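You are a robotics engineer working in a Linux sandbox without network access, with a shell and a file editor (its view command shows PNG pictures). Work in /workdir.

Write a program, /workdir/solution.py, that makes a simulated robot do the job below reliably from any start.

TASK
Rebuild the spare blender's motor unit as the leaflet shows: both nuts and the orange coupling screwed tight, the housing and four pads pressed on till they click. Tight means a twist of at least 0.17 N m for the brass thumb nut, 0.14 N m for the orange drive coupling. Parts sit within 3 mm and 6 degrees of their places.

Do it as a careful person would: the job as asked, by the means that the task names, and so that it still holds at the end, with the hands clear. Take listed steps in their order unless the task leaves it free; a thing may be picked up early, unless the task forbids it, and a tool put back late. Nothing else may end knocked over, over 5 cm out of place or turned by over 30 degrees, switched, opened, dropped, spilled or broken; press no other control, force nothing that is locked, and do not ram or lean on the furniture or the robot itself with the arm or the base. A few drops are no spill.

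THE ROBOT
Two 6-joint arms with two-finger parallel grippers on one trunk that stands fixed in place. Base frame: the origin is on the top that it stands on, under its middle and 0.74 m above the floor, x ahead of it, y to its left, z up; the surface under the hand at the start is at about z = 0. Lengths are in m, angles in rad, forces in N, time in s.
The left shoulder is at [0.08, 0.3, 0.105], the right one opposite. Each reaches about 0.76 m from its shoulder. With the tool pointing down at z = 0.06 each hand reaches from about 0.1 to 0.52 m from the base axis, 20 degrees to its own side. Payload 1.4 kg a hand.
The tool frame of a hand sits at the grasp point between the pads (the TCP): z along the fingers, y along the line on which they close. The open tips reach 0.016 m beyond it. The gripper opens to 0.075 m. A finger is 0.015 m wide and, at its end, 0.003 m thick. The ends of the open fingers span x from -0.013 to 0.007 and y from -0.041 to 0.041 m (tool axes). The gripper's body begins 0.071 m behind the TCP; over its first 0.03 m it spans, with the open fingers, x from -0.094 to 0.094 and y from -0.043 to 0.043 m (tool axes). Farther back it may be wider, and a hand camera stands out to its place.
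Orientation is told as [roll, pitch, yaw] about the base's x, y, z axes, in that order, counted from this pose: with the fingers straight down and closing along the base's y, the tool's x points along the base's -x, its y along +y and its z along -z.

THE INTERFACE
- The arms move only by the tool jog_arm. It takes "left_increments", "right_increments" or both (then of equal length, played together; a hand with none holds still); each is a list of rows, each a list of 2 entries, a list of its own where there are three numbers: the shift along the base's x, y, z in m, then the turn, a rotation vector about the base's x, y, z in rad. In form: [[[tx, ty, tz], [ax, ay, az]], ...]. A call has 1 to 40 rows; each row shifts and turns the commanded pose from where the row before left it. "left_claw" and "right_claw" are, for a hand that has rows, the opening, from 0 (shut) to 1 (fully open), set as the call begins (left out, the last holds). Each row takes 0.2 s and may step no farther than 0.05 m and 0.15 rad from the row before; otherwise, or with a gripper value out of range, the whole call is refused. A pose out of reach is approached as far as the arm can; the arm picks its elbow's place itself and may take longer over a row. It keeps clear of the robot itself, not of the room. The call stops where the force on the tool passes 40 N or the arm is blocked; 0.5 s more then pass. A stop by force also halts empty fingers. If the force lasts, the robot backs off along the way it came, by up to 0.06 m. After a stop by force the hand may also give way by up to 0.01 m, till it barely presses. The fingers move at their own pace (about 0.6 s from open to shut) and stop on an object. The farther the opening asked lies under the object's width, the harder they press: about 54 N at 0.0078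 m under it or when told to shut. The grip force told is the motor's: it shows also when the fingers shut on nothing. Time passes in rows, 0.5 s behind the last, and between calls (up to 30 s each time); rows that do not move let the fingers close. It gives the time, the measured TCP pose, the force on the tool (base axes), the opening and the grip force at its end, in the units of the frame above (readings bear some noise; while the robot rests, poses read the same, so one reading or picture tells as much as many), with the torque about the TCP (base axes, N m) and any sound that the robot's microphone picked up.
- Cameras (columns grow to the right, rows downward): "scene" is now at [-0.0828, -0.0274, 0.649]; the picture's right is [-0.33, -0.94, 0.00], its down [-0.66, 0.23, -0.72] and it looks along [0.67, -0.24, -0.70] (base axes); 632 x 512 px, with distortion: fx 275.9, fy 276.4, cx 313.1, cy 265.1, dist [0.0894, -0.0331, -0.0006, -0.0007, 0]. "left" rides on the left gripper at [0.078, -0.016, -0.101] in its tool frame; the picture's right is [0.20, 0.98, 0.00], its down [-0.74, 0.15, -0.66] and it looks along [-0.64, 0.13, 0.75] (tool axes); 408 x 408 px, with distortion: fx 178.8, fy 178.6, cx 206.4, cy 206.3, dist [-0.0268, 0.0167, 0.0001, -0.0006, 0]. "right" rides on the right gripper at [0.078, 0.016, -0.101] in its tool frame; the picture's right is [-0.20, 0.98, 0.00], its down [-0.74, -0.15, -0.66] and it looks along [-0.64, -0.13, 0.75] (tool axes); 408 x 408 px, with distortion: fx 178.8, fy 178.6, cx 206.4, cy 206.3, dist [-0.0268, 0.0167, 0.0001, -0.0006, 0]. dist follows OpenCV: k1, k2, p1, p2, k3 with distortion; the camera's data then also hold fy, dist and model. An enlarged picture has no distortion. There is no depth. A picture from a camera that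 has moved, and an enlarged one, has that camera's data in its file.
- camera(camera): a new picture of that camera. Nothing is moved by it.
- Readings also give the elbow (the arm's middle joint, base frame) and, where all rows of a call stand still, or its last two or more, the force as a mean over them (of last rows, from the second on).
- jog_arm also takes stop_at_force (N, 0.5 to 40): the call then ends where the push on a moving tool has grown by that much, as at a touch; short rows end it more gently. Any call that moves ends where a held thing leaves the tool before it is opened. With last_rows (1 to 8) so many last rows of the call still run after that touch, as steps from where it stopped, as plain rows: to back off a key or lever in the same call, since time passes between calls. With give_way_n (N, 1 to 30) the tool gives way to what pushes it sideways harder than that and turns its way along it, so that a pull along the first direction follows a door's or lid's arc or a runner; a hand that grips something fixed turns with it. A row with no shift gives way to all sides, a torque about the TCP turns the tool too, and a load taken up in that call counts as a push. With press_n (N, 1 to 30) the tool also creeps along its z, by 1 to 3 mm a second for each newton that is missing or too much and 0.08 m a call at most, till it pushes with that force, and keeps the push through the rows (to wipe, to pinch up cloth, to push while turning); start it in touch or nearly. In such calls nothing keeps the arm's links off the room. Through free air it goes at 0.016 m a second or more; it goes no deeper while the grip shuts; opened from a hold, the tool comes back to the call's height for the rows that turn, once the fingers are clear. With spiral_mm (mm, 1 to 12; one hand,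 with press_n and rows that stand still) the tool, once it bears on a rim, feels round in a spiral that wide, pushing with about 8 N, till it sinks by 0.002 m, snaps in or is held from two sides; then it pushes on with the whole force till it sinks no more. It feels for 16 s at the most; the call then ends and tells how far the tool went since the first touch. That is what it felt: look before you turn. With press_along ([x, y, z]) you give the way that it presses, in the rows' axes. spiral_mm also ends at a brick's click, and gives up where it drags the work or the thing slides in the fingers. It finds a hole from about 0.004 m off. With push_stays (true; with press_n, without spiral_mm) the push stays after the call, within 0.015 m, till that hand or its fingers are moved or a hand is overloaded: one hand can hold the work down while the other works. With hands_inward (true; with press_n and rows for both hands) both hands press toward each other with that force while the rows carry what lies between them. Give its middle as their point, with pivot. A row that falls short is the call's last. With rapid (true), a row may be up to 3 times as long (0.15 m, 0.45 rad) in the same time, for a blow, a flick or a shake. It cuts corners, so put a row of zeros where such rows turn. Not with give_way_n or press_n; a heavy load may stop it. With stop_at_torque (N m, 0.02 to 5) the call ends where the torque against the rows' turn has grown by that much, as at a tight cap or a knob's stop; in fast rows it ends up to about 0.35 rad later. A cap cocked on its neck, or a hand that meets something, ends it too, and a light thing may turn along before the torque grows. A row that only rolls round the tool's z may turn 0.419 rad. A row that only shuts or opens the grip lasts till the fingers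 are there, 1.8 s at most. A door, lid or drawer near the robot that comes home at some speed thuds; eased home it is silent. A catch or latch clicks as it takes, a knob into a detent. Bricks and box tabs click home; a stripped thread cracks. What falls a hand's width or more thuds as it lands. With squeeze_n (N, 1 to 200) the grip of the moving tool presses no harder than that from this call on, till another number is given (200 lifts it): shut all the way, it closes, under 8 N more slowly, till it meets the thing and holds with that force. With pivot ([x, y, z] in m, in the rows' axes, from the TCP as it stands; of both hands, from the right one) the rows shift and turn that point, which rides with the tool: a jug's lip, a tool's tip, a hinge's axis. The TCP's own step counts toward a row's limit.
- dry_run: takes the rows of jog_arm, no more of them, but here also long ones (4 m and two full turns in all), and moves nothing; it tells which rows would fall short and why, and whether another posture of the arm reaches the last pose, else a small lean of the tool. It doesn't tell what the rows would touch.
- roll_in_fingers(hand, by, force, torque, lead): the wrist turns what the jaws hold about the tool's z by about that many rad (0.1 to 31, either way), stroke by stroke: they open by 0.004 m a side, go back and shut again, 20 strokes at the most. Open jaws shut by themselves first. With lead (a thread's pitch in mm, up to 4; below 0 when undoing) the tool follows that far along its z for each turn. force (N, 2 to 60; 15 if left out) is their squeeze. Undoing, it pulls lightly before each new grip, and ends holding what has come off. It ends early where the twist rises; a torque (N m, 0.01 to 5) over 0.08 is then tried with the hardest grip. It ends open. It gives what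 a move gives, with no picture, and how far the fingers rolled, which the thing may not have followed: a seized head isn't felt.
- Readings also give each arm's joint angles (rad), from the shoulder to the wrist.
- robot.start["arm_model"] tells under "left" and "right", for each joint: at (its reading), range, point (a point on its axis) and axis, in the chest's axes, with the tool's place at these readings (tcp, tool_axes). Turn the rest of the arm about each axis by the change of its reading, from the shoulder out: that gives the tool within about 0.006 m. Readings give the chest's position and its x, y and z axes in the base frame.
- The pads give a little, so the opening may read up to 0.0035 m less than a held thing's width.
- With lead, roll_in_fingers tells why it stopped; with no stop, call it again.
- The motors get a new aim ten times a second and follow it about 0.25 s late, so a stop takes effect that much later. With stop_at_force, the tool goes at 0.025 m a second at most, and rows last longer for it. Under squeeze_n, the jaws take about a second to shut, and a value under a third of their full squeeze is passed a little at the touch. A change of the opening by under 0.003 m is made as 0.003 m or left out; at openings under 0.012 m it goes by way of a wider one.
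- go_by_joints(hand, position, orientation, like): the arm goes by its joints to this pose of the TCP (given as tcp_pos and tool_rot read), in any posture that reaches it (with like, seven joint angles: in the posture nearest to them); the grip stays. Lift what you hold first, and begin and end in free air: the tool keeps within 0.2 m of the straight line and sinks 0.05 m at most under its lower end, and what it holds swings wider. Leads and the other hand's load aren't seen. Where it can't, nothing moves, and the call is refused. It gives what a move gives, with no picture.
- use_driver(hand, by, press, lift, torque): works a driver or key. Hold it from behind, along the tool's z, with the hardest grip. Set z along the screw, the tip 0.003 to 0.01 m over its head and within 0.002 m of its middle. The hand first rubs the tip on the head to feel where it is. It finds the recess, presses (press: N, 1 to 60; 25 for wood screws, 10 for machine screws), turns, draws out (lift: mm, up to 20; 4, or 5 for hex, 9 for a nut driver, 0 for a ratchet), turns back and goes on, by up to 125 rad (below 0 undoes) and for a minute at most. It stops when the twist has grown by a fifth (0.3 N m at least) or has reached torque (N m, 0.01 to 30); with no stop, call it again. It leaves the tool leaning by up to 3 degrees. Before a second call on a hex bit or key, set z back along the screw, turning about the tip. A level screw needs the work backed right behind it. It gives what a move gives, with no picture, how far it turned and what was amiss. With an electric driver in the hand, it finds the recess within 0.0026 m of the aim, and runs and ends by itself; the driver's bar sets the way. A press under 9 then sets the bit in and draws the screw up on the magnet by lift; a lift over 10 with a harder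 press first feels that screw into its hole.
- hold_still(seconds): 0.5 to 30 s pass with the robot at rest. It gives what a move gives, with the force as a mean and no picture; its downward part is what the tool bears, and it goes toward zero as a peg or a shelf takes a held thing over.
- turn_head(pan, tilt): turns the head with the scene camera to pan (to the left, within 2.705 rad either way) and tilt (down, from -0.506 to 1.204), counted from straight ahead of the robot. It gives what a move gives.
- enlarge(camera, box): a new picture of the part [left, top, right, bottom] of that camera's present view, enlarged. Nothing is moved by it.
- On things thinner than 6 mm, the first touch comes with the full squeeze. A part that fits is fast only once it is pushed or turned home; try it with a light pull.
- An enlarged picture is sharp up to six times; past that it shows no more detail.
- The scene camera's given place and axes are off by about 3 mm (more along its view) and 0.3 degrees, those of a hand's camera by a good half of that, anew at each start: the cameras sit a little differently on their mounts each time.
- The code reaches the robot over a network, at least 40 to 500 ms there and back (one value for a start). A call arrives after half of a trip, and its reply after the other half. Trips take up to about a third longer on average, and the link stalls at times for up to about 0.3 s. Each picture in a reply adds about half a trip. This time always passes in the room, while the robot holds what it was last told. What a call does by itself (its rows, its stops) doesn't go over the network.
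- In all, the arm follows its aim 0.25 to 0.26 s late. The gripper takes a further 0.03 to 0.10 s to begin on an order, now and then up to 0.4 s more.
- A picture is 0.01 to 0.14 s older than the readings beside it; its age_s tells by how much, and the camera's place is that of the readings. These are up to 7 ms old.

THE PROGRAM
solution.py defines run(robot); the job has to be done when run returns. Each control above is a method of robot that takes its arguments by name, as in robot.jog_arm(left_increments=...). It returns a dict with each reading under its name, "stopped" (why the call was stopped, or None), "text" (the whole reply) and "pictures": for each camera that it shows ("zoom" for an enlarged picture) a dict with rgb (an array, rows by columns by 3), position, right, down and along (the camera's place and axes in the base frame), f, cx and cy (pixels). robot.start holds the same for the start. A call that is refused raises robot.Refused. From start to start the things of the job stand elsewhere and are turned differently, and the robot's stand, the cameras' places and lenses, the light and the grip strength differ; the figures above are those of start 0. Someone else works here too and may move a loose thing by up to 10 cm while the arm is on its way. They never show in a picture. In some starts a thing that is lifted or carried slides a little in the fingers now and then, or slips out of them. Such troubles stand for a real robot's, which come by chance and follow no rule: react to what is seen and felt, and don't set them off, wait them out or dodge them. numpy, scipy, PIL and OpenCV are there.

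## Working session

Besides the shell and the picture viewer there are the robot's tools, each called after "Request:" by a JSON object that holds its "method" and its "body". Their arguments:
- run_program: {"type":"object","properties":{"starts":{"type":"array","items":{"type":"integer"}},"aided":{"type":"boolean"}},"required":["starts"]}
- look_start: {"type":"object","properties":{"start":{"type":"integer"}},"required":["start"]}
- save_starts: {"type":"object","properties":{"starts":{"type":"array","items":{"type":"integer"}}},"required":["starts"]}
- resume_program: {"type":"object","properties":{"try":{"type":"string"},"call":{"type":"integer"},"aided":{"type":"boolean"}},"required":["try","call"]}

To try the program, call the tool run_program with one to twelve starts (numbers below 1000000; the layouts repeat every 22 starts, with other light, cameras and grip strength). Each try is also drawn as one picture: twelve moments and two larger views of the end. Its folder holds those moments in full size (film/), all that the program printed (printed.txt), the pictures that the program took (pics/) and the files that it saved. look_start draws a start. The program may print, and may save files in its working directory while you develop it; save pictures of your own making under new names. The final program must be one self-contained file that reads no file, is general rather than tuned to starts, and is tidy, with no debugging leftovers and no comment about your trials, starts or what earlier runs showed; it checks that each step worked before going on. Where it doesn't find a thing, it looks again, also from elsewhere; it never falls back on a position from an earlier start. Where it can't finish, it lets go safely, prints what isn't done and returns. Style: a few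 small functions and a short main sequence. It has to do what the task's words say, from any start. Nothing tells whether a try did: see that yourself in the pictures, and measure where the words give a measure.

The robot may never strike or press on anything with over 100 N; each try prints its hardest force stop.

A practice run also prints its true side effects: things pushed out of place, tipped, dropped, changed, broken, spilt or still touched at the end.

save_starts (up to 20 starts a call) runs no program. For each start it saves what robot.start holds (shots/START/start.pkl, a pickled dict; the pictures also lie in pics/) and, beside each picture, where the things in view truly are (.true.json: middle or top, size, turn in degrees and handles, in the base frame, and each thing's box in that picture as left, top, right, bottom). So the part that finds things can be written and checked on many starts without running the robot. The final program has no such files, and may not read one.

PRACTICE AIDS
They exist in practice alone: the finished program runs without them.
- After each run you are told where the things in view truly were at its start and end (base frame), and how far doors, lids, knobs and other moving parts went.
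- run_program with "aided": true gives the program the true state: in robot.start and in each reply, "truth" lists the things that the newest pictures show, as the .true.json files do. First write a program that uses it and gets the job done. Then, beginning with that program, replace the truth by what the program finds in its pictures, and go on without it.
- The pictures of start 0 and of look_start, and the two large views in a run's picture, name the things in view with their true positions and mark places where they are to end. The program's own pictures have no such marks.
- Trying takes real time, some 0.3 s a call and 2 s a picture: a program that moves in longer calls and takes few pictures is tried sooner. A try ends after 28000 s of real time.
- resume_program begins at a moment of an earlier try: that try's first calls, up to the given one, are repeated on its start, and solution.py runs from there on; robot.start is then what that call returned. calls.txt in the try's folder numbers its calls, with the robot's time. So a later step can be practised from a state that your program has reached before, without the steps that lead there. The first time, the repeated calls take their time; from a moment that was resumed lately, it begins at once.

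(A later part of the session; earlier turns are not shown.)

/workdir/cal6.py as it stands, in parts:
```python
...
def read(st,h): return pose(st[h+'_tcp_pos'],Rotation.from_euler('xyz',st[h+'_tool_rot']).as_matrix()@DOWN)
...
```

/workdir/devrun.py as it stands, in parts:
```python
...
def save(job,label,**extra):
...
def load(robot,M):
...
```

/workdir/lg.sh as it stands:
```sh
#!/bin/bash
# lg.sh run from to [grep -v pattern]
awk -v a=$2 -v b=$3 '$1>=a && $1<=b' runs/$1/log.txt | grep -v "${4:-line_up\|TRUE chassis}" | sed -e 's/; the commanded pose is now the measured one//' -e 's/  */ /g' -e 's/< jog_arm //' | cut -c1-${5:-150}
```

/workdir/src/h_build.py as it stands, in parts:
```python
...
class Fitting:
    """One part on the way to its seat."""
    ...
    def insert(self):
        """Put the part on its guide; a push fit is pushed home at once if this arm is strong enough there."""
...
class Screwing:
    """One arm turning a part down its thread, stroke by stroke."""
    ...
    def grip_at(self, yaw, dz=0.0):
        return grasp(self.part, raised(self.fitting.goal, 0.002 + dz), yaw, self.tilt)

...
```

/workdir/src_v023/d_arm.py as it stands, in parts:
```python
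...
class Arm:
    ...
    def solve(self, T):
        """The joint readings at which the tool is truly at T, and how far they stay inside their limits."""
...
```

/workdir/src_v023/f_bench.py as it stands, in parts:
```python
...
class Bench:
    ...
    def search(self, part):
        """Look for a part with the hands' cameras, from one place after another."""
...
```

```bash
cd /workdir && grep -l "crack" runs/02*/log.txt; cat > /tmp/mz.py <<'E'
import sys,re,glob,numpy as np
for d in sorted(glob.glob('runs/023_start*'),key=lambda d:int(d.split('start')[1])):
    out=[];q=[]
    def flush():
        if out or q: print(d[9:],head,'quick %.2f..%.2f'%(min(q or [0]),max(q or [0])),'last',q[-2:],'| slow ends',' '.join(out))
    seq=False
    for l in open(d+'/log.txt'):
        w=l.split()
        if len(w)<2: continue
        if w[1]=='strokes': 
            if 'head' in dir(): flush()
            head=w[2]+re.sub(r'\s+',' ',' '.join(w[3:])); out=[];q=[];seq=False
        m=re.search(r'\[(\S+), (\S+), (\S+)\] (\S+)',l)
        if w[1]=='tighten':
            seq=True
            if w[3]=='False': out.append(f'{float(w[2]):.1f}:{m[3]}/{float(m[4])*1000:.1f}')
        if w[1]=='stroke' and not seq: q.append(float(m[3]))
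    flush(); del head
E
python /tmp/mz.py; ./lg.sh 023_start21 654 770 | grep "YAW\|tighten\|stroke" | tail -12
```

```text
start2 left[ 1.3 0.4 -0.1 -2.4] quick 0.04..0.15 last [0.08, 0.08] | slow ends 0.3:0.64/21.5 1.8:0.64/21.1
start2 left[ 2.1 0. -0.7 -2.8] quick 0.06..0.16 last [0.08, 0.08] | slow ends 0.4:0.4/21.8
start2 left[ 1.9 0.2 0.5 -1.9] quick 0.08..0.13 last [0.11, 0.11] | slow ends 
start6 left[ 1.6 0. 1.4 -0.2] quick 0.07..0.17 last [0.07, 0.17] | slow ends 
start6 left[ 1.8 0. -1.1 -2.9] quick 0.05..0.15 last [0.11, 0.08] | slow ends 0.5:0.21/20.5
start6 left[ 2.2 0.1 1.2 -1.3] quick 0.08..0.14 last [0.1, 0.11] | slow ends 0.3:0.46/31.0
start8 right[ 2.1 0. 1.7 -0.4] quick 0.05..0.18 last [0.1, 0.14] | slow ends 
start8 right[ 1.5 0.4 2.1 -0.4] quick 0.06..0.17 last [0.13, 0.11] | slow ends 2.5:0.08/20.3 0.8:-0.01/0.0
start8 right[ 1.9 0.2 1.5 -0.9] quick 0.08..0.14 last [0.08, 0.08] | slow ends 
start10 right[ 2.2 0. 2. -0.2] quick 0.01..0.12 last [0.1, 0.1] | slow ends 
start10 right[ 1.5 0.4 1.9 -0.6] quick 0.07..0.14 last [0.08, 0.12] | slow ends 
start10 right[ 2.2 0.1 1.6 -0.9] quick 0.05..0.10 last [0.07, 0.07] | slow ends 0.2:0.35/30.8 2.1:0.55/30.8
start11 left[1.4 0. 1.4 0.1] quick 0.04..0.13 last [0.07, 0.12] | slow ends 1.4:0.14/21.6 1.4:0.39/20.2
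start11 left[ 1.9 0. -0.9 -2.8] quick 0.03..0.11 last [0.04, 0.1] | slow ends 1.9:0.1/20.3
start11 left[ 1.9 0.2 0.5 -1.9] quick 0.06..0.15 last [0.1, 0.13] | slow ends 
start13 right[ 2.1 0. 1.7 -0.4] quick 0.06..0.14 last [0.06, 0.14] | slow ends 
start13 right[ 1.5 0.4 1.7 -0.8] quick 0.05..0.13 last [0.09, 0.06] | slow ends 0.7:0.41/21.6 2.5:0.44/21.9 2.5:0.51/21.9 2.5:0.49/21.6 2.5:0.53/21.6 2.4:0.62/21.6 2.4:0.61/21.6 2.4:0.64/21.6 2.4:0.7/21.1 2.4:0.45/20.8 0.1:0.77/21.1
start13 right[ 2.2 0.1 1.8 -0.8] quick 0.06..0.10 last [0.1, 0.09] | slow ends 
start15 left[ 0.9 0.4 -0.5 -2.4] quick 0.04..0.12 last [0.1, 0.09] | slow ends 1.9:0.07/20.5 0.7:0.0/0.0
start15 left[ 0.9 0.4 -0.5 -2.4] quick 0.00..0.00 last [] | slow ends 1.9:0.06/21.1 1.4:0.06/21.5 1.3:0.16/21.5 1.9:0.19/21.5 0.5:0.25/21.8 1.9:0.28/21.8 1.9:0.27/21.8 1.9:0.26/21.8 1.9:0.34/21.8 1.9:0.36/21.8 1.9:0.42/21.5 1.8:0.5/21.5 1.9:0.45/21.5 1.9:0.47/21.5 1.9:0.51/21.5 1.1:0.03/0.0
start15 left[ 1.5 0.4 0.1 -2.4] quick 0.00..0.00 last [] | slow ends 0.9:0.02/0.0
start15 left[ 1.6 0.1 -0.6 -2.5] quick -0.01..0.12 last [0.09, 0.1] | slow ends 1.9:0.19/20.5 1.3:0.57/20.5
start15 left[ 1.6 0.3 0.5 -1.9] quick 0.05..0.13 last [0.13, 0.13] | slow ends 
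start18 right[ 2.1 0. 1.9 -0.2] quick 0.05..0.13 last [0.06, 0.11] | slow ends 
start18 right[ 1.5 0.4 2. -0.5] quick 0.04..0.16 last [0.13, 0.13] | slow ends 2.5:0.19/20.4 2.1:0.26/20.4 2.5:0.1/20.4 2.5:0.08/20.7 2.5:0.08/20.7 2.5:0.14/20.7 2.5:0.13/21.1 2.2:0.09/21.1 0.9:-0.01/0.0
start18 right[ 1.5 0.4 2. -0.5] quick 0.00..0.00 last [] | slow ends 2.2:0.22/21.5 0.5:0.24/21.5 2.1:0.34/21.8 2.5:0.33/21.8 2.0:0.32/21.8
start18 right[ 2.2 0.1 1.7 -0.8] quick 0.09..0.11 last [0.09, 0.11] | slow ends 0.2:0.49/31.1
start19 right[ 2.2 0. 2. -0.2] quick 0.03..0.12 last [0.09, 0.06] | slow ends 
start19 right[ 1.5 0.4 2. -0.5] quick 0.06..0.21 last [0.12, 0.07] | slow ends 2.2:0.4/21.7
start19 right[ 2.2 0.1 2. -0.5] quick 0.06..0.10 last [0.06, 0.08] | slow ends 
start21 left[ 1.8 0. 1.5 -0.3] quick 0.04..0.12 last [0.09, 0.08] | slow ends 1.7:0.51/20.5 1.8:0.08/21.0
start21 left[ 1.5 0. -1.3 -2.8] quick 0.05..0.35 last [0.11, 0.35] | slow ends 
start21 left[ 1.6 0.3 0.5 -1.9] quick 0.07..0.12 last [0.1, 0.12] | slow ends 
 730.6 YAW (-137.0, 0.074)
 735.1 stroke 26.85 [0.8 0.2 1.6] [-0.13, -0.05, 0.08] 0.0205
 739.1 stroke 28.35 [ 0. -0.7 1.7] [0.12, 0.12, 0.05] 0.0205
 743.1 stroke 29.84 [0.5 0.1 1.9] [-0.24, 0.08, 0.13] 0.0205
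 747.1 stroke 31.33 [0.7 0.2 2.2] [-0.17, -0.01, 0.12] 0.0205
 747.1 YAW (-137.0, 0.073)
 751.5 stroke 32.82 [0.9 0.2 1.8] [-0.13, 0.05, 0.1] 0.0208
 755.6 stroke 34.31 [1.1 0.1 2.5] [-0.16, 0.06, 0.13] 0.0205
 759.6 stroke 35.8 [ 0.3 -0.2 2.3] [0.09, 0.15, 0.11] 0.0208
 763.6 stroke 37.26 [-0.3 -0.8 2.5] [-0.08, 0.09, 0.35] 0.0205
 763.6 YAW (-90.0, 0.072)
 768.6 tighten 0.01067 True [-0.04, 0.19, 0.05] 0.0208
```

```bash
cd /workdir && cat ck.py; cat > /tmp/fr.py <<'E'
import sys; sys.path.insert(0,'/workdir'); sys.path.insert(0,'/workdir/src')
import builtins; builtins.note=lambda *a:None
import glob,pickle,numpy as np
import h_build as M
from h_build import *
np.set_printoptions(precision=2,suppress=True,linewidth=200)
class U(pickle.Unpickler):
    def persistent_load(s,n): return getattr(M,n.upper())
for s in (13,15,21,2):
  for f in sorted(glob.glob(f'/workdir/runs/023_start{s}/ck_*.pkl'),key=lambda f:float(f.split('ck_')[1][:-4])):
    b,start,n,label=U(open(f,'rb')).load()
    if label!='before nut': continue
    k=len(b.all(NUT,True)); F=Fitting(b,NUT,*NUT.seats[k]); F.thing=b.all(NUT)[0]; F.arm=b.arms[0]
    S=Screwing(F); yaws=np.arange(S.start,S.end,-0.2)
    Q=np.array([S.arm.solve(S.grip_at(y))[0] for y in yaws])
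    print(s,n,k,S.arm.side,S.tilt,(abs(np.diff(Q,axis=0))/0.2)@(STIFFNESS*FRICTION))
E
OMP_NUM_THREADS=1 python /tmp/fr.py
```

```text
import sys,pickle,glob; sys.path.insert(0,'/workdir/src'); sys.path.insert(0,'/workdir')
import builtins; builtins.note=lambda *a:0
import h_build as M
from h_build import *
np.set_printoptions(linewidth=200,suppress=True,precision=1)
class U(pickle.Unpickler):
    def persistent_load(s,n): return getattr(M,n.upper())
def ck(run,i=-1):
    f=sorted(glob.glob(f'/workdir/runs/{run}/ck_*.pkl'),key=lambda f:float(f.split('ck_')[1][:-4]))[i]
    b,start,n,label=U(open(f,'rb')).load(); print(f,n,label); return b
13 279 0 right 0 [0.41 0.39 0.36 0.32 0.27 0.2  0.13 0.13 0.2  0.27]
13 373 1 right 0.4 [0.47 0.48 0.48 0.47 0.44 0.39 0.32 0.25 0.17 0.17 0.25]
15 220 0 left 0.4 [0.36 0.28 0.2  0.12 0.2  0.28 0.36 0.42 0.47 0.5  0.51 0.51]
15 437 1 left 0 [0.17 0.09 0.17 0.25 0.32 0.37 0.41 0.43 0.44 0.43]
21 225 0 left 0 [0.39 0.4  0.41 0.41 0.39 0.36 0.32 0.26 0.2 ]
21 323 1 left 0 [0.28 0.33 0.36 0.38 0.39 0.39 0.38]
2 222 0 left 0.4 [0.29 0.2  0.11 0.2  0.29 0.36 0.43 0.48 0.52 0.53 0.53]
2 310 1 left 0 [0.09 0.18 0.26 0.33 0.39 0.42 0.45 0.45 0.44 0.43]
```

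```bash
cd /workdir && ./lg.sh 023_start15 1385 1722 "line_up\|TRUE chassis\|pushed" 140 | cut -c1-140 | head -120
```

```text
1387.0 look #158 pad 0.74 d [ 1.1 -0.6 -1. 0.9 6.9 -0.1] at [ 218.1 -201.5 7. ]
1388.5 at grip [-1.2 0.4 0.5 3. -1.2 4.9]
1390.5 gripped 0.0165 11 [-0.9 -0.2 -0.1 2.5 -0.3 0.9]
1396.9 travel right 0.07 0.00342 [ 3. -0.8 5.2 6.6 -9.9 -11.7]
1396.9 look #159 housing 0.86 d [-6.6 8.2 5.3 7.6 -1. -0.5] at [329.2 76.7 18.8]
1396.9 held #160 pad 0.59 d [ 0.2 0.1 0.4 -2.4 3.7 -0. ] at [326.1 6.3 141.1]
1396.9 peg 0.8723 [0.5 0.6 0. ]
1403.2 look #161 housing 0.83 d [ 1.9 -1.9 0.3 2.7 -0.2 -4.5] at [336.6 72.5 14.9]
1403.2 held #162 pad 0.68 d [-1.2 -0.6 1.3 4.6 -8.2 0.1] at [316.1 14.7 134.1]
1403.2 peg 0.875 [0.5 0.6 0. ]
1408.5 lowered pad to 0 at [0.4 0.1 8.7] [2.0, 2.8, 6.3]
1409.4 the right tool went since the first touch: [0.0012, 0.0015, -0.0067]
1426.8 SPIRAL pad at [2.3 1.4 1. ]
1427.7 look #163 housing 0.81 d [-1.6 -0.1 -0.5 -3.4 -1.6 1.1] at [335.5 73. 14. ]
1427.7 held #164 pad 0.18 d [-0.2 -0. -0.5 -0.4 2.5 0.2] at [320.1 17.5 120.9]
1427.7 TROUBLE the pad is not in the fingers as it was
1434.0 travel right 0.07 0.0034 [0.6 1.3 3.7 4.4 5.9 6.4]
1436.7 set down [-0.5 0.7 -1. 3.2 -0.6 -3.2] [0.1, -0.5, 6.8]
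1441.0 travel left 0.35 0 [-0.4 -0.5 2.2 -1.9 -5.9 1.8]
1445.2 travel right 0.35 0.01553 [ 2.4 2. -2.6 9.8 11.3 4.6]
1445.2 unit #165 housing 0.82 d [-10.9 1.5 -1.7 4.7 1.9 2. ] at [324.7 74.7 12.3]
1445.2 survey 19
1445.2 plan pad right 0.7369
1445.2 relay [160. -40. 0.] 0.09753 0.5245
1461.0 travel right 0 0.008859 [ 1.9 2.1 10.1 11.7 -30.5 6.6]
1461.0 look #166 pad 0.73 d [11.6 -3.1 -1.6 -0.5 2.3 -0. ] at [ 212.1 -199.5 6.4]
1465.0 look #167 pad 0.65 d [-0.1 0.1 -0.5 1.1 5. 0. ] at [ 210.7 -197.8 7.5]
1466.5 at grip [ 0.6 -0.7 0.7 -0.2 1.6 -1.9]
1468.5 gripped 0.0165 10.6 [ 0.1 -0.9 -0.2 -0.4 2.6 0.9]
1475.0 travel right 0.07 0.005433 [ 3.3 -0.3 7.9 17.5 -7.4 -15.3]
1475.0 look #168 housing 0.88 d [7.9 1.1 2.1 2.4 2.4 8. ] at [331.5 75.6 16.1]
1475.0 held #169 pad 0.65 d [-0.7 -0.4 1.4 3.4 -3.3 0. ] at [306.5 16.7 147.4]
1475.0 peg 0.7872 [0.6 0.6 0. ]
1481.3 look #170 housing 0.84 d [ 1.1 -1.2 0.2 1.1 -1.2 -0.7] at [331.5 76.8 14.7]
1481.3 held #171 pad 0.65 d [-0.3 -0.2 0.4 0.2 0.8 0. ] at [312.5 18.5 132.8]
1481.3 peg 0.9231 [0.5 0.7 0. ]
1486.6 lowered pad to 0 at [-0.3 0.1 8.5] [2.5, 5.1, 6.3]
1487.4 the right tool went since the first touch: [-0.0011, -0.0012, -0.0048] | stopped in row 3 (right hand): it sank and bears again, or i
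1491.9 SPIRAL pad at [-2.5 0.9 3.4]
1492.7 lowered pad to -0.001 at [-2.4 1.6 3.2] [2.7, 2.2, 4.2]
1492.7 look #172 housing 0.85 d [-1.5 0.3 -0.2 -0.2 -0.5 -0.7] at [330.5 77.8 14.2]
1492.7 held #173 pad 0.70 d [-0.3 -0.2 0.2 -4. 1.2 -0.1] at [311.6 17.7 122.3]
1492.7 peg 0 [0. 0. 0.]
1492.7 SEEN pad [-1.7 0.4 3.6] [ 24.3 -17.2 1.5]
1496.6 heard: snap
1500.9 plan pad left 1.012
1500.9 relay [160. -20. 0.] 0.1201 0.6566
1507.4 travel right 0.35 0 [-1.1 0.7 -3.8 6.7 19.8 -8.1]
1516.5 travel left 0 0 [ 1.1 1.6 7.1 -6.9 -1.5 6.6]
1516.5 look #174 pad 0.61 d [ 5.4 -11.1 6.8 -0.7 4.1 -0. ] at [ 215.8 -270.5 14.8]
1528.3 look #175 pad 0.57 d [-4.3 -0.1 1.7 -2.2 1. -0. ] at [ 209.5 -267.6 9.7]
1531.0 at grip [ 0.6 0.3 0.5 -5. -0.8 -0. ]
1532.8 gripped 0.0165 13.2 [ 0.3 0.4 0.2 -4.7 1.7 -1.4]
1539.2 travel left 0.15 0 [-3.3 -2.4 7.3 -7.7 -8. -4.6]
1539.2 look #176 housing 0.82 d [-1.7 -8.9 -4.3 3.1 20.2 2.3] at [328.8 68.9 9.8]
1539.2 held #177 pad 0.55 d [ -0.8 0.9 1. -12.1 -22.2 -0. ] at [389.7 58.1 152.6]
1539.2 peg 0.6667 [1.7 0. 0.1]
1544.1 look #178 housing 0.68 d [-0.5 -0.6 -0.3 -1.9 -7. -8.2] at [336.3 67.8 13.1]
1544.1 held #179 pad 0.55 d [-1.2 0.8 0.8 -4.9 -8.4 -0. ] at [394.5 51. 132.6]
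1544.1 peg 0.383 [1.4 0.4 0. ]
1556.7 lowered pad to 0 at [-0.8 -0.2 7.9] [2.4, -1.5, 3.3]
1557.5 the left tool went since the first touch: [0.0006, 0.0006, -0.0039] | stopped in row 3 (left hand): it sank and bears again, or is he
1561.6 SPIRAL pad at [-0.9 0.3 3.8]
1562.5 lowered pad to -0.001 at [-0.5 0.1 3.2] [1.9, -1.7, 4.1]
1562.5 look #180 housing 0.93 d [-1.3 -0.5 -0.1 -0.1 2.6 7.8] at [334.1 67.8 13.3]
1562.5 held #181 pad 0.33 d [ 0.9 1. -0.1 -0. 9.6 -0.2] at [395.7 51.2 121.5]
1562.5 peg 0 [0.8 1. 1. ]
1562.5 SEEN pad [0.4 2. 3.3] [-16.3 -27.6 5.2]
1579.7 travel left 0 0 [ 0.5 -0.5 1.6 2.5 -2.7 1.9]
1579.7 look #182 housing 0.87 d [-0.5 2.1 -1. 12.6 4.4 4.4] at [333.6 69.9 12.5]
1585.5 look #183 housing 0.85 d [ 0.9 0.3 0. -2.3 -2.3 1.1] at [335.6 67.9 14. ]
1587.0 touch left 0.3 [-1.5 0.6 3.5 -7.8 -6.1 -1.3]
1596.3 TROUBLE the pad did not click
1601.3 travel left 0.35 0 [-0.6 -0.7 -1.3 7. 11.1 -0.2]
1602.5 travel right 0.35 0 [-1.1 0.6 -1.2 4.8 7.5 1.7]
1602.5 unit #184 housing 0.80 d [-10.7 6.7 -1.6 3.6 2. -6.6] at [324.7 74.7 12.4]
1602.5 survey 19
1615.7 travel left 0 0 [ 1.4 2.3 -0.1 -10.9 -2.2 13.1]
1615.7 look #185 housing 0.89 d [10. -6.4 0.6 7.7 3.6 14.7] at [333.6 68. 14.6]
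1620.0 look #186 housing 0.83 d [ 1.7 0.3 -0.4 -7.8 -5. -8.5] at [336. 66.3 14.4]
1621.5 touch left 0.3 [ -0.1 0.2 3.1 -6.7 -12.8 -0.8]
1627.6 heard: snap
1630.9 plan pad left 19.55
1630.9 relay [160. -20. 0.] 19.53 0.4581
1630.9 TROUBLE no arm can bring the pad to its place
1638.1 travel left 0.35 0 [ 1.2 -0.4 -2.5 3.1 13.6 3.3]
1639.4 travel right 0.35 0 [-0.4 0.1 -0.7 -0. 2.7 -0.3]
1639.4 unit #187 housing 0.80 d [-10.6 7.4 -1.7 7. 3.2 -3.4] at [324.6 74.7 12.4]
1639.4 survey 19
1639.4 plan pad right 0.922
1639.4 relay [160. -40. 0.] 0.1197 0.4422
1654.6 travel right 0 0.007772 [ 3.8 -0.7 6.4 -15.6 -24.4 8. ]
1654.6 look #188 pad 0.90 d [ 10.5 -1.3 -2.6 -12.4 1.7 -0.1] at [ 222.7 -320.3 5.4]
1656.8 look #189 pad 0.85 d [ 0.4 -0.2 -0.3 -13.6 -2.7 -0. ] at [ 223.4 -320.1 7.7]
1658.2 at grip [-0.7 0.2 -0.2 4.5 0.4 3.7]
1660.0 gripped 0.0162 11.6 [-1. 0.9 -1.5 9.7 7.4 5.7]
1667.2 travel right 0 0.007661 [ 0.6 -3.2 4.6 5.8 10.4 -7.6]
1670.2 set down [ 1. 2.9 1.8 -0.1 -10.3 2328.5] [1.6, 2.8, 8.3]
1679.0 travel right 0.35 0 [ 0.3 2.5 -0. -2.3 7.4 -3.6]
1684.3 travel left 0.15 0 [ -0.6 -2.4 5.2 -26.2 -5.5 9.2]
1684.3 look #190 pad 0.68 d [ -1.7 -12.6 3.5 -7.6 3.8 0. ] at [159.1 -49.8 3.5]
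1686.5 look #191 pad 0.73 d [ 1.6 0.6 0.2 -9.5 -1.8 -0. ] at [161.3 -44.7 0.2]
1688.9 at grip [ 0.5 0.9 -1.3 5.7 1.6 -0.2]
1690.9 gripped 0.0165 10.4 [-0.2 0.7 -2. 4. 9.1 -1.7]
1695.5 travel left 0.25 0 [ -0.2 -1.7 8. -13.2 -20.5 -6. ]
1695.5 look #192 housing 0.67 d [ 8.7 -3.4 -2.9 1.2 9.9 3. ] at [332.3 71. 11.1]
1695.5 held #193 pad 0.75 d [ 0.3 0.2 0.1 -11.1 -11. -0.2] at [265. 90.6 148.9]
1695.5 peg 0.8718 [ 1.1 -0.3 0. ]
1700.0 look #194 housing 0.60 d [-1.2 0.2 -0. -0.9 -4.7 0.9] at [333.9 70. 13. ]
1700.0 held #195 pad 0.79 d [ 0. 0.1 -0.1 -0.5 -0.7 0. ] at [274.8 88.3 132.2]
1700.0 peg 0.9 [ 1.5 -0.3 0. ]
1705.3 lowered pad to 0 at [ 0.1 -0.3 1.6] [2.8, -2.4, 1.2]
1705.3 look #196 housing 0.64 d [-1.6 0.2 0.1 5.7 -9.4 3.3] at [333.3 70.1 13.4]
1705.3 held #197 pad 0.91 d [ 0.2 -0.2 -0.3 -6.3 -1.5 0. ] at [275. 87.8 119.2]
1705.3 peg 0 [0. 0. 0.]
1705.3 SEEN pad [1.7 2.2 1.6] [-15. 7.8 1.7]
1711.0 heard: snap
1715.1 TRUE pad [[0.344, 0.131], [0.118, 0.133], -47.0, 0]
1715.1 TRUE pad [[0.307, 0.013], [0.118, 0.133], -36.0, 0]
1715.1 TRUE pad [[0.385, 0.053], [0.118, 0.133], -48.0, 0]
```

```bash
cd /workdir && ./lg.sh 023_start15 1556 1631 "line_up" | grep "pushed\|touch\|heard\|stopped"; python - <<'E'
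import sys; sys.path.insert(0,'/workdir')
from PIL import Image
d='runs/023_start15/'
a=Image.open(d+'survey_1602.jpg'); print(a.size)
ims=[a.resize((1200,int(a.size[1]*1200/a.size[0])))]
b=[Image.open(d+f'v/{n}.jpg').resize((400,400)) for n in (164,181,183)]
W=Image.new('RGB',(1200,ims[0].size[1]+400)); W.paste(ims[0],(0,0))
for i,x in enumerate(b): W.paste(x,(400*i,ims[0].size[1]))
W.save('/tmp/a.png')
E
```

```text
1557.5 the left tool went since the first touch: [0.0006, 0.0006, -0.0039] | stopped in row 3 (left hand): it sank and bears again, or is held from tw
1567.2 pushed 10 [-1.2 0.7 -2.3 6.4 7.7 -1.3] [-0.6, -0.7, 8.0]
1568.7 pushed 14.08 [-2.4 1.1 -3.4 10.5 12.8 -2.4] [0.2, -0.4, 14.0]
1570.1 pushed 18.16 [-3.3 1.3 -4.3 13.6 17.3 -3.3] [-1.3, 1.0, 16.8]
1571.5 pushed 22.24 [-4.1 3.2 -9.8 23.3 30. -0.7] [-0.1, 0.7, 18.7]
1572.9 pushed 26.32 [ -5.1 3.3 -11.8 29. 34.8 -1.7] [1.5, -1.2, 23.6]
1587.0 touch left 0.3 [-1.5 0.6 3.5 -7.8 -6.1 -1.3]
1589.4 pushed 10 [-0.9 0.6 -1.5 6.1 4.9 -0.3] [-1.0, -1.1, 7.8]
1590.6 pushed 14.5 [-1.4 0.7 -2.5 6.2 8.2 -0.8] [0.1, -0.5, 13.0]
1591.8 pushed 19 [-1.5 0.7 -3.3 7.4 9.8 -0.9] [0.0, -0.9, 18.3]
1593.0 pushed 23.5 [-2.8 1.5 -5.6 13.2 17.7 -1.1] [0.8, -2.1, 20.9]
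1594.2 pushed 28 [-3.3 1.9 -6.8 17.2 23. -1.1] [1.5, -1.5, 27.2]
1621.5 touch left 0.3 [ -0.1 0.2 3.1 -6.7 -12.8 -0.8]
1623.9 pushed 10 [-1.9 0.4 -1.6 8.8 7.9 -2.4] [-2.6, 0.5, 7.8]
1625.1 pushed 14.5 [-2.1 0.8 -2.5 8.4 10.8 -1.5] [2.2, -1.5, 14.3]
1626.3 pushed 19 [-2.2 0.8 -3.2 9.4 11.4 -3.8] [1.6, -1.6, 19.2]
1627.6 pushed 23.5 [-3. 1.4 -4.3 12. 14.8 -3.8] [-0.9, 0.0, 20.0]
1627.6 heard: snap
1628.8 pushed 28 [-3.6 1.5 -8.1 19.7 22.5 -2.7] [-0.1, -1.0, 24.1]
(1672, 671)
```

View /tmp/a.png

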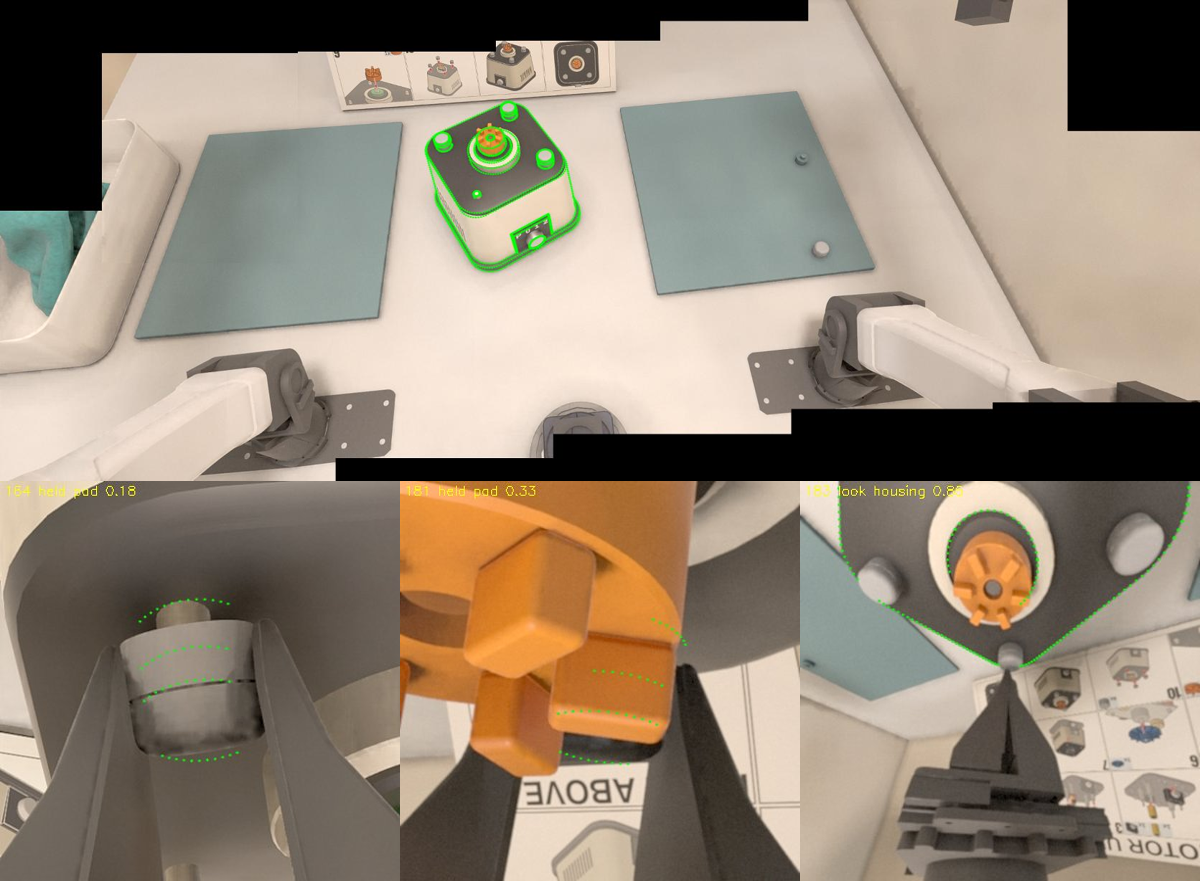

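```bash
cd /workdir && cat > clicks.py <<'E'
import sys,re,glob
for d in sorted([d for r in sys.argv[1:] for d in glob.glob(f'runs/{r}_start*')],key=lambda d:int(d.split('start')[1])):
    out=[];cur=None;heard=False;what='';arm=''
    L=open(d+'/log.txt').read().split('\n')
    for i,l in enumerate(L):
        w=l.split()
        if len(w)<2: continue
        if w[1]=='SEEN': what=w[2][0]
        if w[1]=='travel': arm=w[2][0]
        if w[1]=='touch': what='T'
        if 'heard' in l and re.search('snap|click',l): 
            heard=True
            if 'pushed' not in L[i+1]: out.append(what+arm+':early'); heard=False
        if w[1]=='pushed':
            z=re.findall(r'\[([^]]*)\]',l); dz=float(z[0].split()[2]); F=float(z[1].split(',')[2])
            if heard or 'pushed' not in L[i+1] and 'heard' not in L[i+1]: out.append(f'{what}{arm}:{float(w[2]):.0f}/{F:.0f}/{dz:.0f}'+('' if heard else '!!')); heard=False
    print(d[5:],' '.join(out))
E
python clicks.py 023 022
```

```text
023_start2 Tl:24/22/-5 pl:19/15/-4 pr:19/20/-3 pl:19/16/-5 pl:19/14/-3
022_start4 hr:24/19/-10 pr:19/15/-4 pr:19/15/-3 pr:19/17/-3 pr:19/16/-2
023_start6 Tl:24/21/-4 pl:19/15/-4 pl:19/14/-3 pl:19/16/-4 pl:19/15/-3
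023_start8 hr:28/23/-10 pr:14/11/-3 pr:19/15/-2 pr:19/17/-3 pr:19/14/-3
022_start8 
022_start9 hr:28/23/-10 pr:19/18/-3 pr:early pr:early pr:19/16/-2
023_start10 hr:28/22/-11 pr:19/18/-4 pr:19/16/-4 pr:19/17/-4 pr:early
022_start10 hr:28/21/-11 pr:19/14/-4 pr:28/23/-6!! Tr:28/16/-16!! Tr:28/22/-7!! Tr:28/22/-6!! Tr:early pr:19/16/-3
023_start11 Tl:24/20/-5 pl:early pr:19/18/-3 pl:19/14/-5 pl:19/15/-3
022_start12 hr:28/23/-10 pr:10/10/-1 pr:19/16/-4 pr:early pr:10/10/-1
023_start13 hr:28/24/-10 pr:19/15/-4 pr:19/15/-3 pr:19/15/-3 pr:19/16/-3
022_start13 
022_start14 hr:28/21/-11 cr:early cr:early pr:10/8/-2 pr:10/8/-2 pr:10/8/-1 pr:10/10/-1
023_start15 Tl:24/22/-3 pl:19/18/-3 pr:14/13/-2 pl:26/24/-12!! Tl:28/27/-7!! Tl:28/24/-8 pl:19/16/-2
022_start15 
022_start16 Tr:24/22/-4 pr:19/17/-4 pr:19/17/-3 pr:14/13/-2 pr:19/16/-3
022_start17 hr:28/22/-10 pr:19/19/-3 pr:19/17/-2 pr:19/17/-3 pr:14/11/-2
023_start18 hr:28/22/-12 pr:19/18/-4 pr:19/17/-2 pr:19/16/-4 pr:19/16/-3
023_start19 hr:28/22/-11 pr:19/15/-4 pr:19/15/-3 pr:19/18/-4 pr:19/15/-3
023_start21 Tl:24/21/-3 pl:19/18/-3 pr:19/17/-4 pr:early pl:19/17/-2
```

```bash
cd /workdir && for s in 2 6 8 10 11 13 15 18 19 21; do grep -h -B3 -A5 "SPIRAL" runs/023_start$s/log.txt | grep "SPIRAL\|first touch" | sed -e 's/  */ /g' | awk -v s=$s '/first touch/{t=$1; st=($0~/stopped/)?"found":"NONE"; match($0,/\[[^]]*\]/); v=substr($0,RSTART,RLENGTH)} /SPIRAL/{printf "%s %s %s %.0fs %s %s\n", s,$1,$3,$1-t,st,v}'; done
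```

```text
2 211.9 mount 5s found [0.0013, -0.0011, -0.0294]
2 984.6 coupling 18s NONE [0.0001, 0.0001, -0.0014]
2 1271.2 pad 18s NONE [0.0004, 0.0001, -0.0004]
6 292.0 mount 19s NONE [0.0005, 0.0001, 0.0]
8 160.3 mount 20s NONE [0.0005, 0.0, -0.0001]
10 228.8 mount 18s found [0.0023, 0.0011, -0.0295]
10 652.6 nut 4s found [0.0011, -0.0003, -0.0087]
11 1048.6 pad 6s found [-0.0014, 0.0002, -0.0051]
13 397.5 mount 18s NONE [0.0006, -0.0001, -0.0001]
13 1430.6 pad 18s NONE [0.0004, 0.0, -0.0002]
15 203.8 mount 15s found [0.0025, -0.002, -0.0303]
15 971.1 fan 20s NONE [0.0004, -0.0003, -0.0004]
15 1139.6 washer 18s NONE [-0.0018, 0.0011, 0.0001]
15 1217.1 coupling 17s NONE [0.0049, -0.0019, -0.0027]
15 1243.7 coupling 12s found [0.003, 0.0003, -0.0074]
15 1361.7 pad 17s NONE [0.0, -0.0003, -0.0048]
15 1426.8 pad 17s NONE [0.0012, 0.0015, -0.0067]
15 1491.9 pad 4s found [-0.0011, -0.0012, -0.0048]
15 1561.6 pad 4s found [0.0006, 0.0006, -0.0039]
18 241.1 mount 5s found [0.0009, 0.0, -0.0282]
18 1537.5 pad 18s NONE [0.0004, 0.0, -0.0003]
19 185.2 mount 15s found [0.0021, 0.001, -0.009]
19 200.1 mount 12s found [0.0003, 0.0006, -0.0204]
21 199.0 mount 20s NONE [0.0007, -0.0001, -0.0008]
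21 260.4 mount 20s NONE [0.0001, 0.0004, 0.0]
21 317.4 mount 19s NONE [0.0006, -0.0001, -0.0002]
21 1265.5 pad 18s NONE [-0.0002, 0.0005, -0.0003]
21 1330.9 pad 18s NONE [0.0, 0.0005, -0.0006]
```

```bash
cd /workdir && ./lg.sh 023_start15 1105 1247 "line_up\|TRUE chassis\|pushed\|travel" 120 | grep -v "look #" | head -40;  ./lg.sh 023_start15 1330 1380 "line_up\|TRUE chassis\|travel" 120 | grep -v "look #"
```

```text
1105.5 held #127 washer 0.57 d [ 0. 0.1 0.3 -4.2 -7.6 -0.2] at [339. 70. 169.4]
1113.8 held #129 washer 0.57 d [-0.1 -0.2 0.1 -2.4 -2.3 -0. ] at [333.2 74.1 153.8]
1121.0 lowered washer to 0.0065 at [ 0.5 -0.2 11.8] [1.8, 4.2, 2.5]
1121.8 the right tool went since the first touch: [-0.0018, 0.0011, 0.0001]
1139.6 SPIRAL washer at [-0.1 6. 5.8]
1140.5 held #131 washer 0.63 d [-0.1 -0.1 0. 5.3 -1.7 0.4] at [333.1 75.9 140.2]
1140.5 SEEN washer [0.7 1.9 7.1] [ 41.6 -93.5 -36. ]
1143.3 CHECK #132 washer 0.63 d [ 0.9 1.6 1.2 -3.3 3.5 0. ] at [333.9 75.6 133.7]
1143.3 TRUE washer [[0.326, 0.073], [0.132, 0.136], -33.0, 0]
1144.9 CHECKPOINT before coupling call 663
1144.9 plan coupling right 0.8728
1144.9 relay [160. -20. 0.] 0.01446 0.5353
1154.1 at grip [-0.3 -0.2 -0.3 -0.9 6.7 0.5]
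1155.7 gripped 0.0314 24.8 [-0.9 -0.2 -1.4 2.3 7.7 0.7]
1165.7 set down [ 1. 2. 4.3 5.1 -4. 1240.8] [1.9, 2.4, 9.8]
1184.0 at grip [ 0.4 -0.7 -0.2 3.1 -4.7 2.8]
1185.6 gripped 0.0307 22.8 [ 1.4 -0.2 -1. 3.8 1.8 0.7]
1191.0 held #138 coupling 0.58 d [-0.6 0.8 0.7 -0.2 3.3 -0.1] at [332.3 71.3 169.6]
1195.4 held #140 coupling 0.60 d [-0.2 0.1 0.2 -0. 1.7 -0. ] at [332.8 72.6 152.9]
1198.9 lowered coupling to 0.0027 at [-0.2 -0.5 10.5] [3.3, -3.7, 5.6]
1199.7 the left tool went since the first touch: [0.0049, -0.0019, -0.0027]
1217.1 SPIRAL coupling at [ 4.6 -0.1 7.2]
1217.9 held #142 coupling 0.32 d [ 1.5 -0.9 0. 2.8 7.7 -0.2] at [337.4 68. 144.1]
1217.9 SEEN coupling [7. 1.4 8.3] [-49. -55.8 10.7]
1225.7 held #144 coupling 0.32 d [ 0.8 -0.5 -0.8 -0.4 -0.4 -0. ] at [330.4 70.7 152.5]
1231.0 lowered coupling to 0.0027 at [-0.2 -0.5 9.4] [4.3, -4.1, 6.5]
1231.8 the left tool went since the first touch: [0.003, 0.0003, -0.0074] | stopped in row 3 (left hand): it sank and be
1243.7 SPIRAL coupling at [2. 1.6 1.8]
1243.7 held #146 coupling 0.36 d [-1.7 0.9 1.3 7.2 9.3 -0.2] at [334. 72.8 139.6]
1243.7 SEEN coupling [1.4 2.3 3.6] [-66.9 -51.6 15.4]
1247.0 strokes left [ 1.6 0.3 0.5 -1.9]
1333.7 held #152 pad 0.51 d [-0.7 0.6 1.7 1.2 1.4 0. ] at [353.8 128.1 157.4]
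1333.7 peg 0.5652 [ 1. -0.1 0. ]
1338.2 held #154 pad 0.69 d [-0.4 0.3 0.3 2.7 11.1 -0. ] at [353.4 129.2 132.1]
1338.2 peg 0.7083 [ 0.8 -0.1 0. ]
1343.5 lowered pad to 0 at [-0.5 0.7 6.8] [3.3, -2.8, 2.9]
1344.3 the left tool went since the first touch: [0.0, -0.0003, -0.0048]
1361.7 SPIRAL pad at [-0.1 -0.3 1.1]
1362.5 held #156 pad 0.69 d [ 0.4 -0.1 -0.5 -1.6 -12.4 0.6] at [354.3 128.1 120.2]
1362.5 peg 0 [0. 0. 0.]
1362.5 SEEN pad [0.1 0.8 1.9] [-54.3 -34.4 -6. ]
1366.7 pushed 10 [-0.5 0.3 -1.2 4.4 4.8 -0.3] [0.7, -0.6, 8.6]
1367.9 pushed 14.5 [-0.7 0.6 -1.7 7.3 6.4 -0.2] [-0.1, 0.9, 12.6]
1367.9 heard: snap
1369.1 pushed 19 [-1. 0.9 -2.9 7.8 10. 0.4] [1.6, -0.5, 17.9]
1372.2 plan pad right 0.7537
1372.2 relay [160. -20. 0.] 0.09805 0.546
```

```bash
cd /workdir && grep -l "slipped\|left the tool" runs/02[0-3]*/log.txt; for r in 021_start3 022_start17; do echo == $r; grep -B7 -A3 "slipped" runs/$r/log.txt | sed -e 's/  */ /g' | cut -c1-220; done; echo; grep -h "held #" runs/02[23]_*/log.txt | sed -e 's/\[/ /g;s/\]/ /g' | awk '{d=sqrt($7*$7+$8*$8+$9*$9); a=sqrt($10*$10+$11*$11); if (d>3.2||a>45) print}' | sed -e 's/  */ /g' | head -30
```

```text
runs/021_start0/log.txt
runs/021_start1/log.txt
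runs/021_start11/log.txt
runs/021_start2/log.txt
runs/021_start21/log.txt
runs/021_start3/log.txt
runs/021_start6/log.txt
runs/021_start7/log.txt
runs/022_start13/log.txt
runs/022_start17/log.txt
runs/023_start15/log.txt
runs/023_start18/log.txt
== 021_start3
 330.2 travel right -0.15 0 [ 1.1 -1.7 15.2 22.7 -20.3 -5.4]
 330.2 look #59 motor 0.53 d [ 11.5 5.5 1.1 4. -12.4 -19.2] at [450.5 62.3 9.1]
 338.7 line_up 3 [ 0.2 -1. -0.7 1.2 2.5 3.3]
 338.7 look #60 motor 0.76 d [ 3.4 0.1 -0.7 5.8 6.3 17.3] at [450. 60.7 6.8]
 342.8 at grip [ 0.2 -0.9 3.4 4.1 -5.2 1.3]
 344.0 gripped 0.0294 54 [-0. -0.6 3.5 5. -4.7 2.2]
 345.3 < jog_arm stopped in row 5 (right hand): the held thing left the tool; the commanded pose is now the measured one
 347.4 TROUBLE the motor slipped out of the fingers
 348.8 travel left -0 0 [ 0.1 -0. -3.4 -2.6 10.1 3.7]
 353.8 travel right -0 0 [1.4 2.8 0.3 1.5 5.9 4.2]
 353.8 unit #61 chassis 0.74 d [-15.3 -4.6 0.6 -1.8 0.6 -0.6] at [ 362. -221.7 0.4]
== 022_start17
 299.7 travel right 0.15 0 [ 1.5 -1.2 11. 14.5 -15. 6.6]
 299.7 look #63 motor 0.73 d [ 9.8 10. 1.7 3.5 -4.8 4.4] at [459.8 72.7 9.7]
 307.7 line_up 3 [ 0.6 0.8 0.2 3.6 -0.7 -2.1]
 307.7 look #64 motor 0.69 d [ 1.7 -1.7 0.4 0.6 -3.2 -3.4] at [460.1 69.5 8.5]
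 310.5 at grip [ 0.1 -0.1 1.5 0.5 -4.2 -1.2]
 312.1 gripped 0.0293 57 [-0.2 0.1 1.3 3.4 -1. 3.6]
 313.4 < jog_arm stopped in row 5 (right hand): the held thing left the tool; the commanded pose is now the measured one
 317.4 TROUBLE the motor slipped out of the fingers
 318.6 travel left 0.35 0 [-1.1 0.3 1.4 -3.2 -6.7 1.2]
 323.6 travel right 0.35 0 [-1.5 -0.2 1. 5.1 -0.4 1.6]
 323.6 unit #65 chassis 0.73 d [-9.6 -7.4 -0.3 -2. -0.7 -5.2] at [ 370.1 -193.2 -0.9]

 248.3 held #44 mount 0.52 d 0.7 -0.4 -0.5 0.2 53.4 -0.3 at 379.3 -274.2 98.4 
 210.0 held #41 mount 0.27 d -2.9 0.1 -2.1 -9.3 -8. 0. at 362. -237.5 91.2 
 215.8 held #43 mount 0.75 d 0.9 -0.5 0.3 -23.9 44.3 0.4 at 364.2 -237.9 58.1 
```

```bash
cd /workdir && for d in runs/02[123]_start*; do echo -n "${d:5} "; grep -A1 "TRUE chassis" $d/log.txt | grep -B1 -m1 "TRUE motor" | sed -e 's/  */ /g' | awk '{printf "%s %s %s | ", $3,$(NF-1),$NF}'; echo; done 2>/dev/null | head -30; ls start0/pics runs/005_start2 | head -30
```

```text
021_start0 chassis -78.0, 0] | motor -78.0, 0] | 
021_start1 chassis -97.0, 0] | motor -97.0, 0] | 
021_start11 chassis -88.0, 0] | motor -88.0, 0] | 
021_start2 chassis -75.0, 0] | motor -75.0, 0] | 
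021_start21 chassis -112.0, 0] | motor -112.0, 0] | 
021_start3 
021_start6 chassis -101.0, 0] | motor -101.0, 0] | 
021_start7 chassis -102.0, 0] | motor -102.0, 0] | 
022_start10 chassis -99.0, 0] | motor -100.0, 0] | 
022_start12 chassis -88.0, 0] | motor -88.0, 0] | 
022_start13 chassis -116.0, 0] | motor -116.0, 0] | 
022_start14 chassis -95.0, 0] | motor -96.0, 0] | 
022_start15 
022_start16 chassis -97.0, 0] | motor -97.0, 0] | 
022_start17 chassis -79.0, 0] | motor -79.0, 0] | 
022_start4 chassis -71.0, 0] | motor -71.0, 0] | 
022_start8 chassis -116.0, 0] | motor -116.0, 0] | 
022_start9 chassis -102.0, 0] | motor -102.0, 0] | 
023_start10 chassis -99.0, 0] | motor -99.0, 0] | 
023_start11 chassis -88.0, 0] | motor -88.0, 0] | 
023_start13 chassis -116.0, 0] | motor -116.0, 0] | 
023_start15 chassis -62.0, 0] | motor -62.0, 0] | 
023_start18 chassis -110.0, 0] | motor -111.0, 0] | 
023_start19 chassis -104.0, 0] | motor -104.0, 0] | 
023_start2 chassis -75.0, 0] | motor -74.0, 0] | 
023_start21 chassis -112.0, 0] | motor -112.0, 0] | 
023_start6 chassis -101.0, 0] | motor -101.0, 0] | 
023_start8 chassis -116.0, 0] | motor -116.0, 0] | 
runs/005_start2:
calls.txt
data.pkl
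film
film.png
pics
printed.txt
solution.py

start0/pics:
000_left.json
000_left.png
000_right.json
000_right.png
000_scene.json
000_scene.png
```

View /workdir/runs/023_start19/film.png

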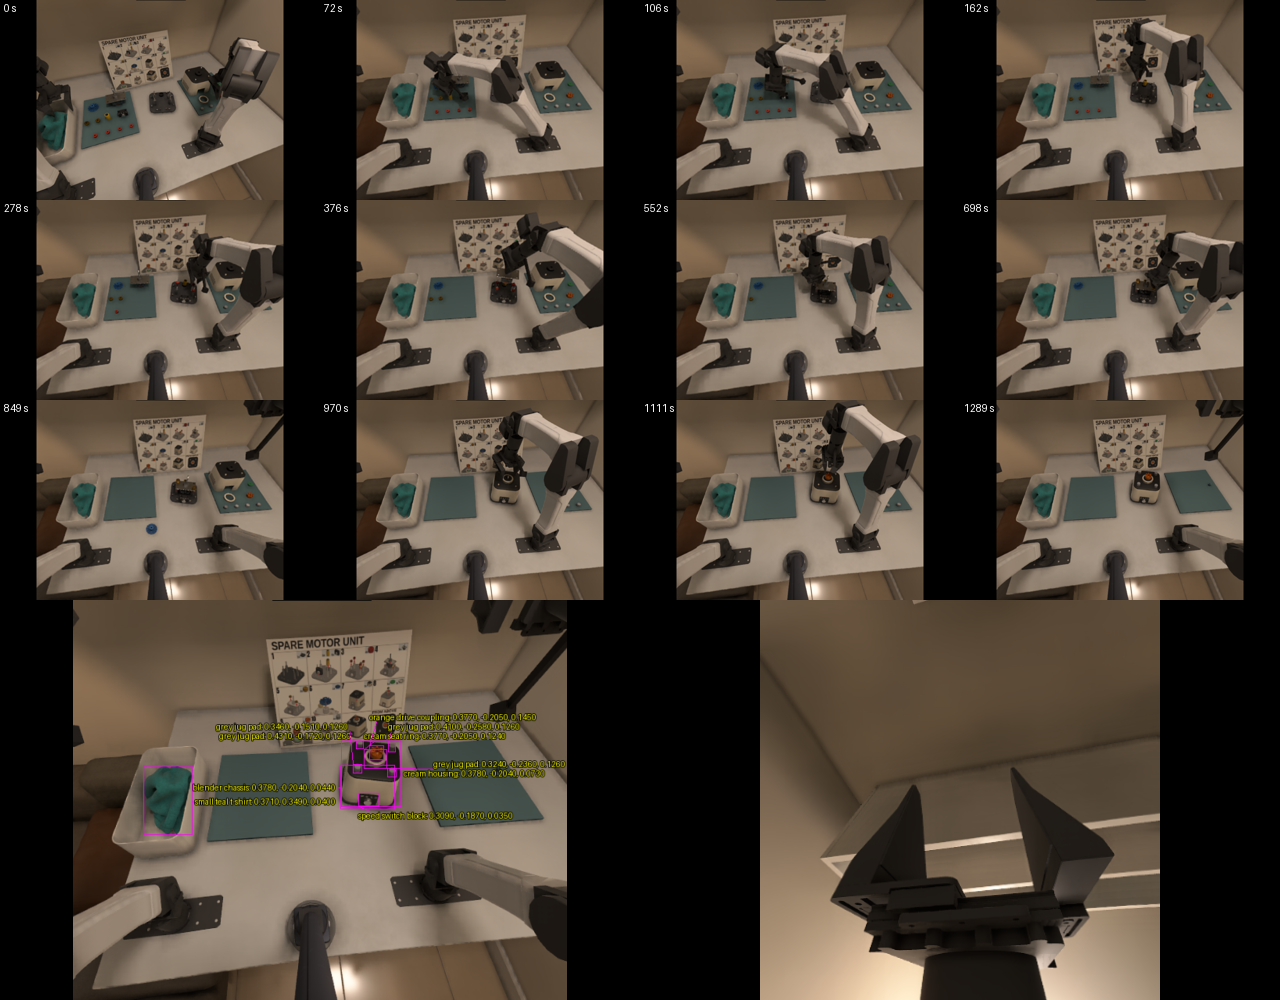

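```bash
cd /workdir && cat ed.py; cat runs/023_start19/printed.txt | head; grep CHECKPOINT runs/023_start13/log.txt | head -8;  grep CHECKPOINT runs/023_start15/log.txt
```

```text
def sub(f,a,b):
    p='/workdir/src/'+f; s=open(p).read(); assert s.count(a)==1,(f,a,s.count(a)); open(p,'w').write(s.replace(a,b))
def between(f,a,b,new):
    p='/workdir/src/'+f; s=open(p).read(); i=s.index(a); j=s.index(b,i); open(p,'w').write(s[:i]+new+s[j:])
  98.4 CHECKPOINT before switch call 54
 202.7 CHECKPOINT before mount call 114
 421.7 CHECKPOINT before motor call 244
 469.6 CHECKPOINT before nut call 279
 649.0 CHECKPOINT before nut call 373
 975.2 CHECKPOINT before fan call 523
1059.2 CHECKPOINT before housing call 567
1115.0 CHECKPOINT before ring call 600
  92.3 CHECKPOINT before switch call 55
 124.5 CHECKPOINT before mount call 80
 278.1 CHECKPOINT before motor call 182
 327.1 CHECKPOINT before nut call 220
 754.3 CHECKPOINT before nut call 437
 919.2 CHECKPOINT before fan call 533
 976.3 CHECKPOINT before housing call 563
1048.0 CHECKPOINT before ring call 605
1087.2 CHECKPOINT before washer call 632
1144.9 CHECKPOINT before coupling call 663
1313.8 CHECKPOINT before pad call 748
```

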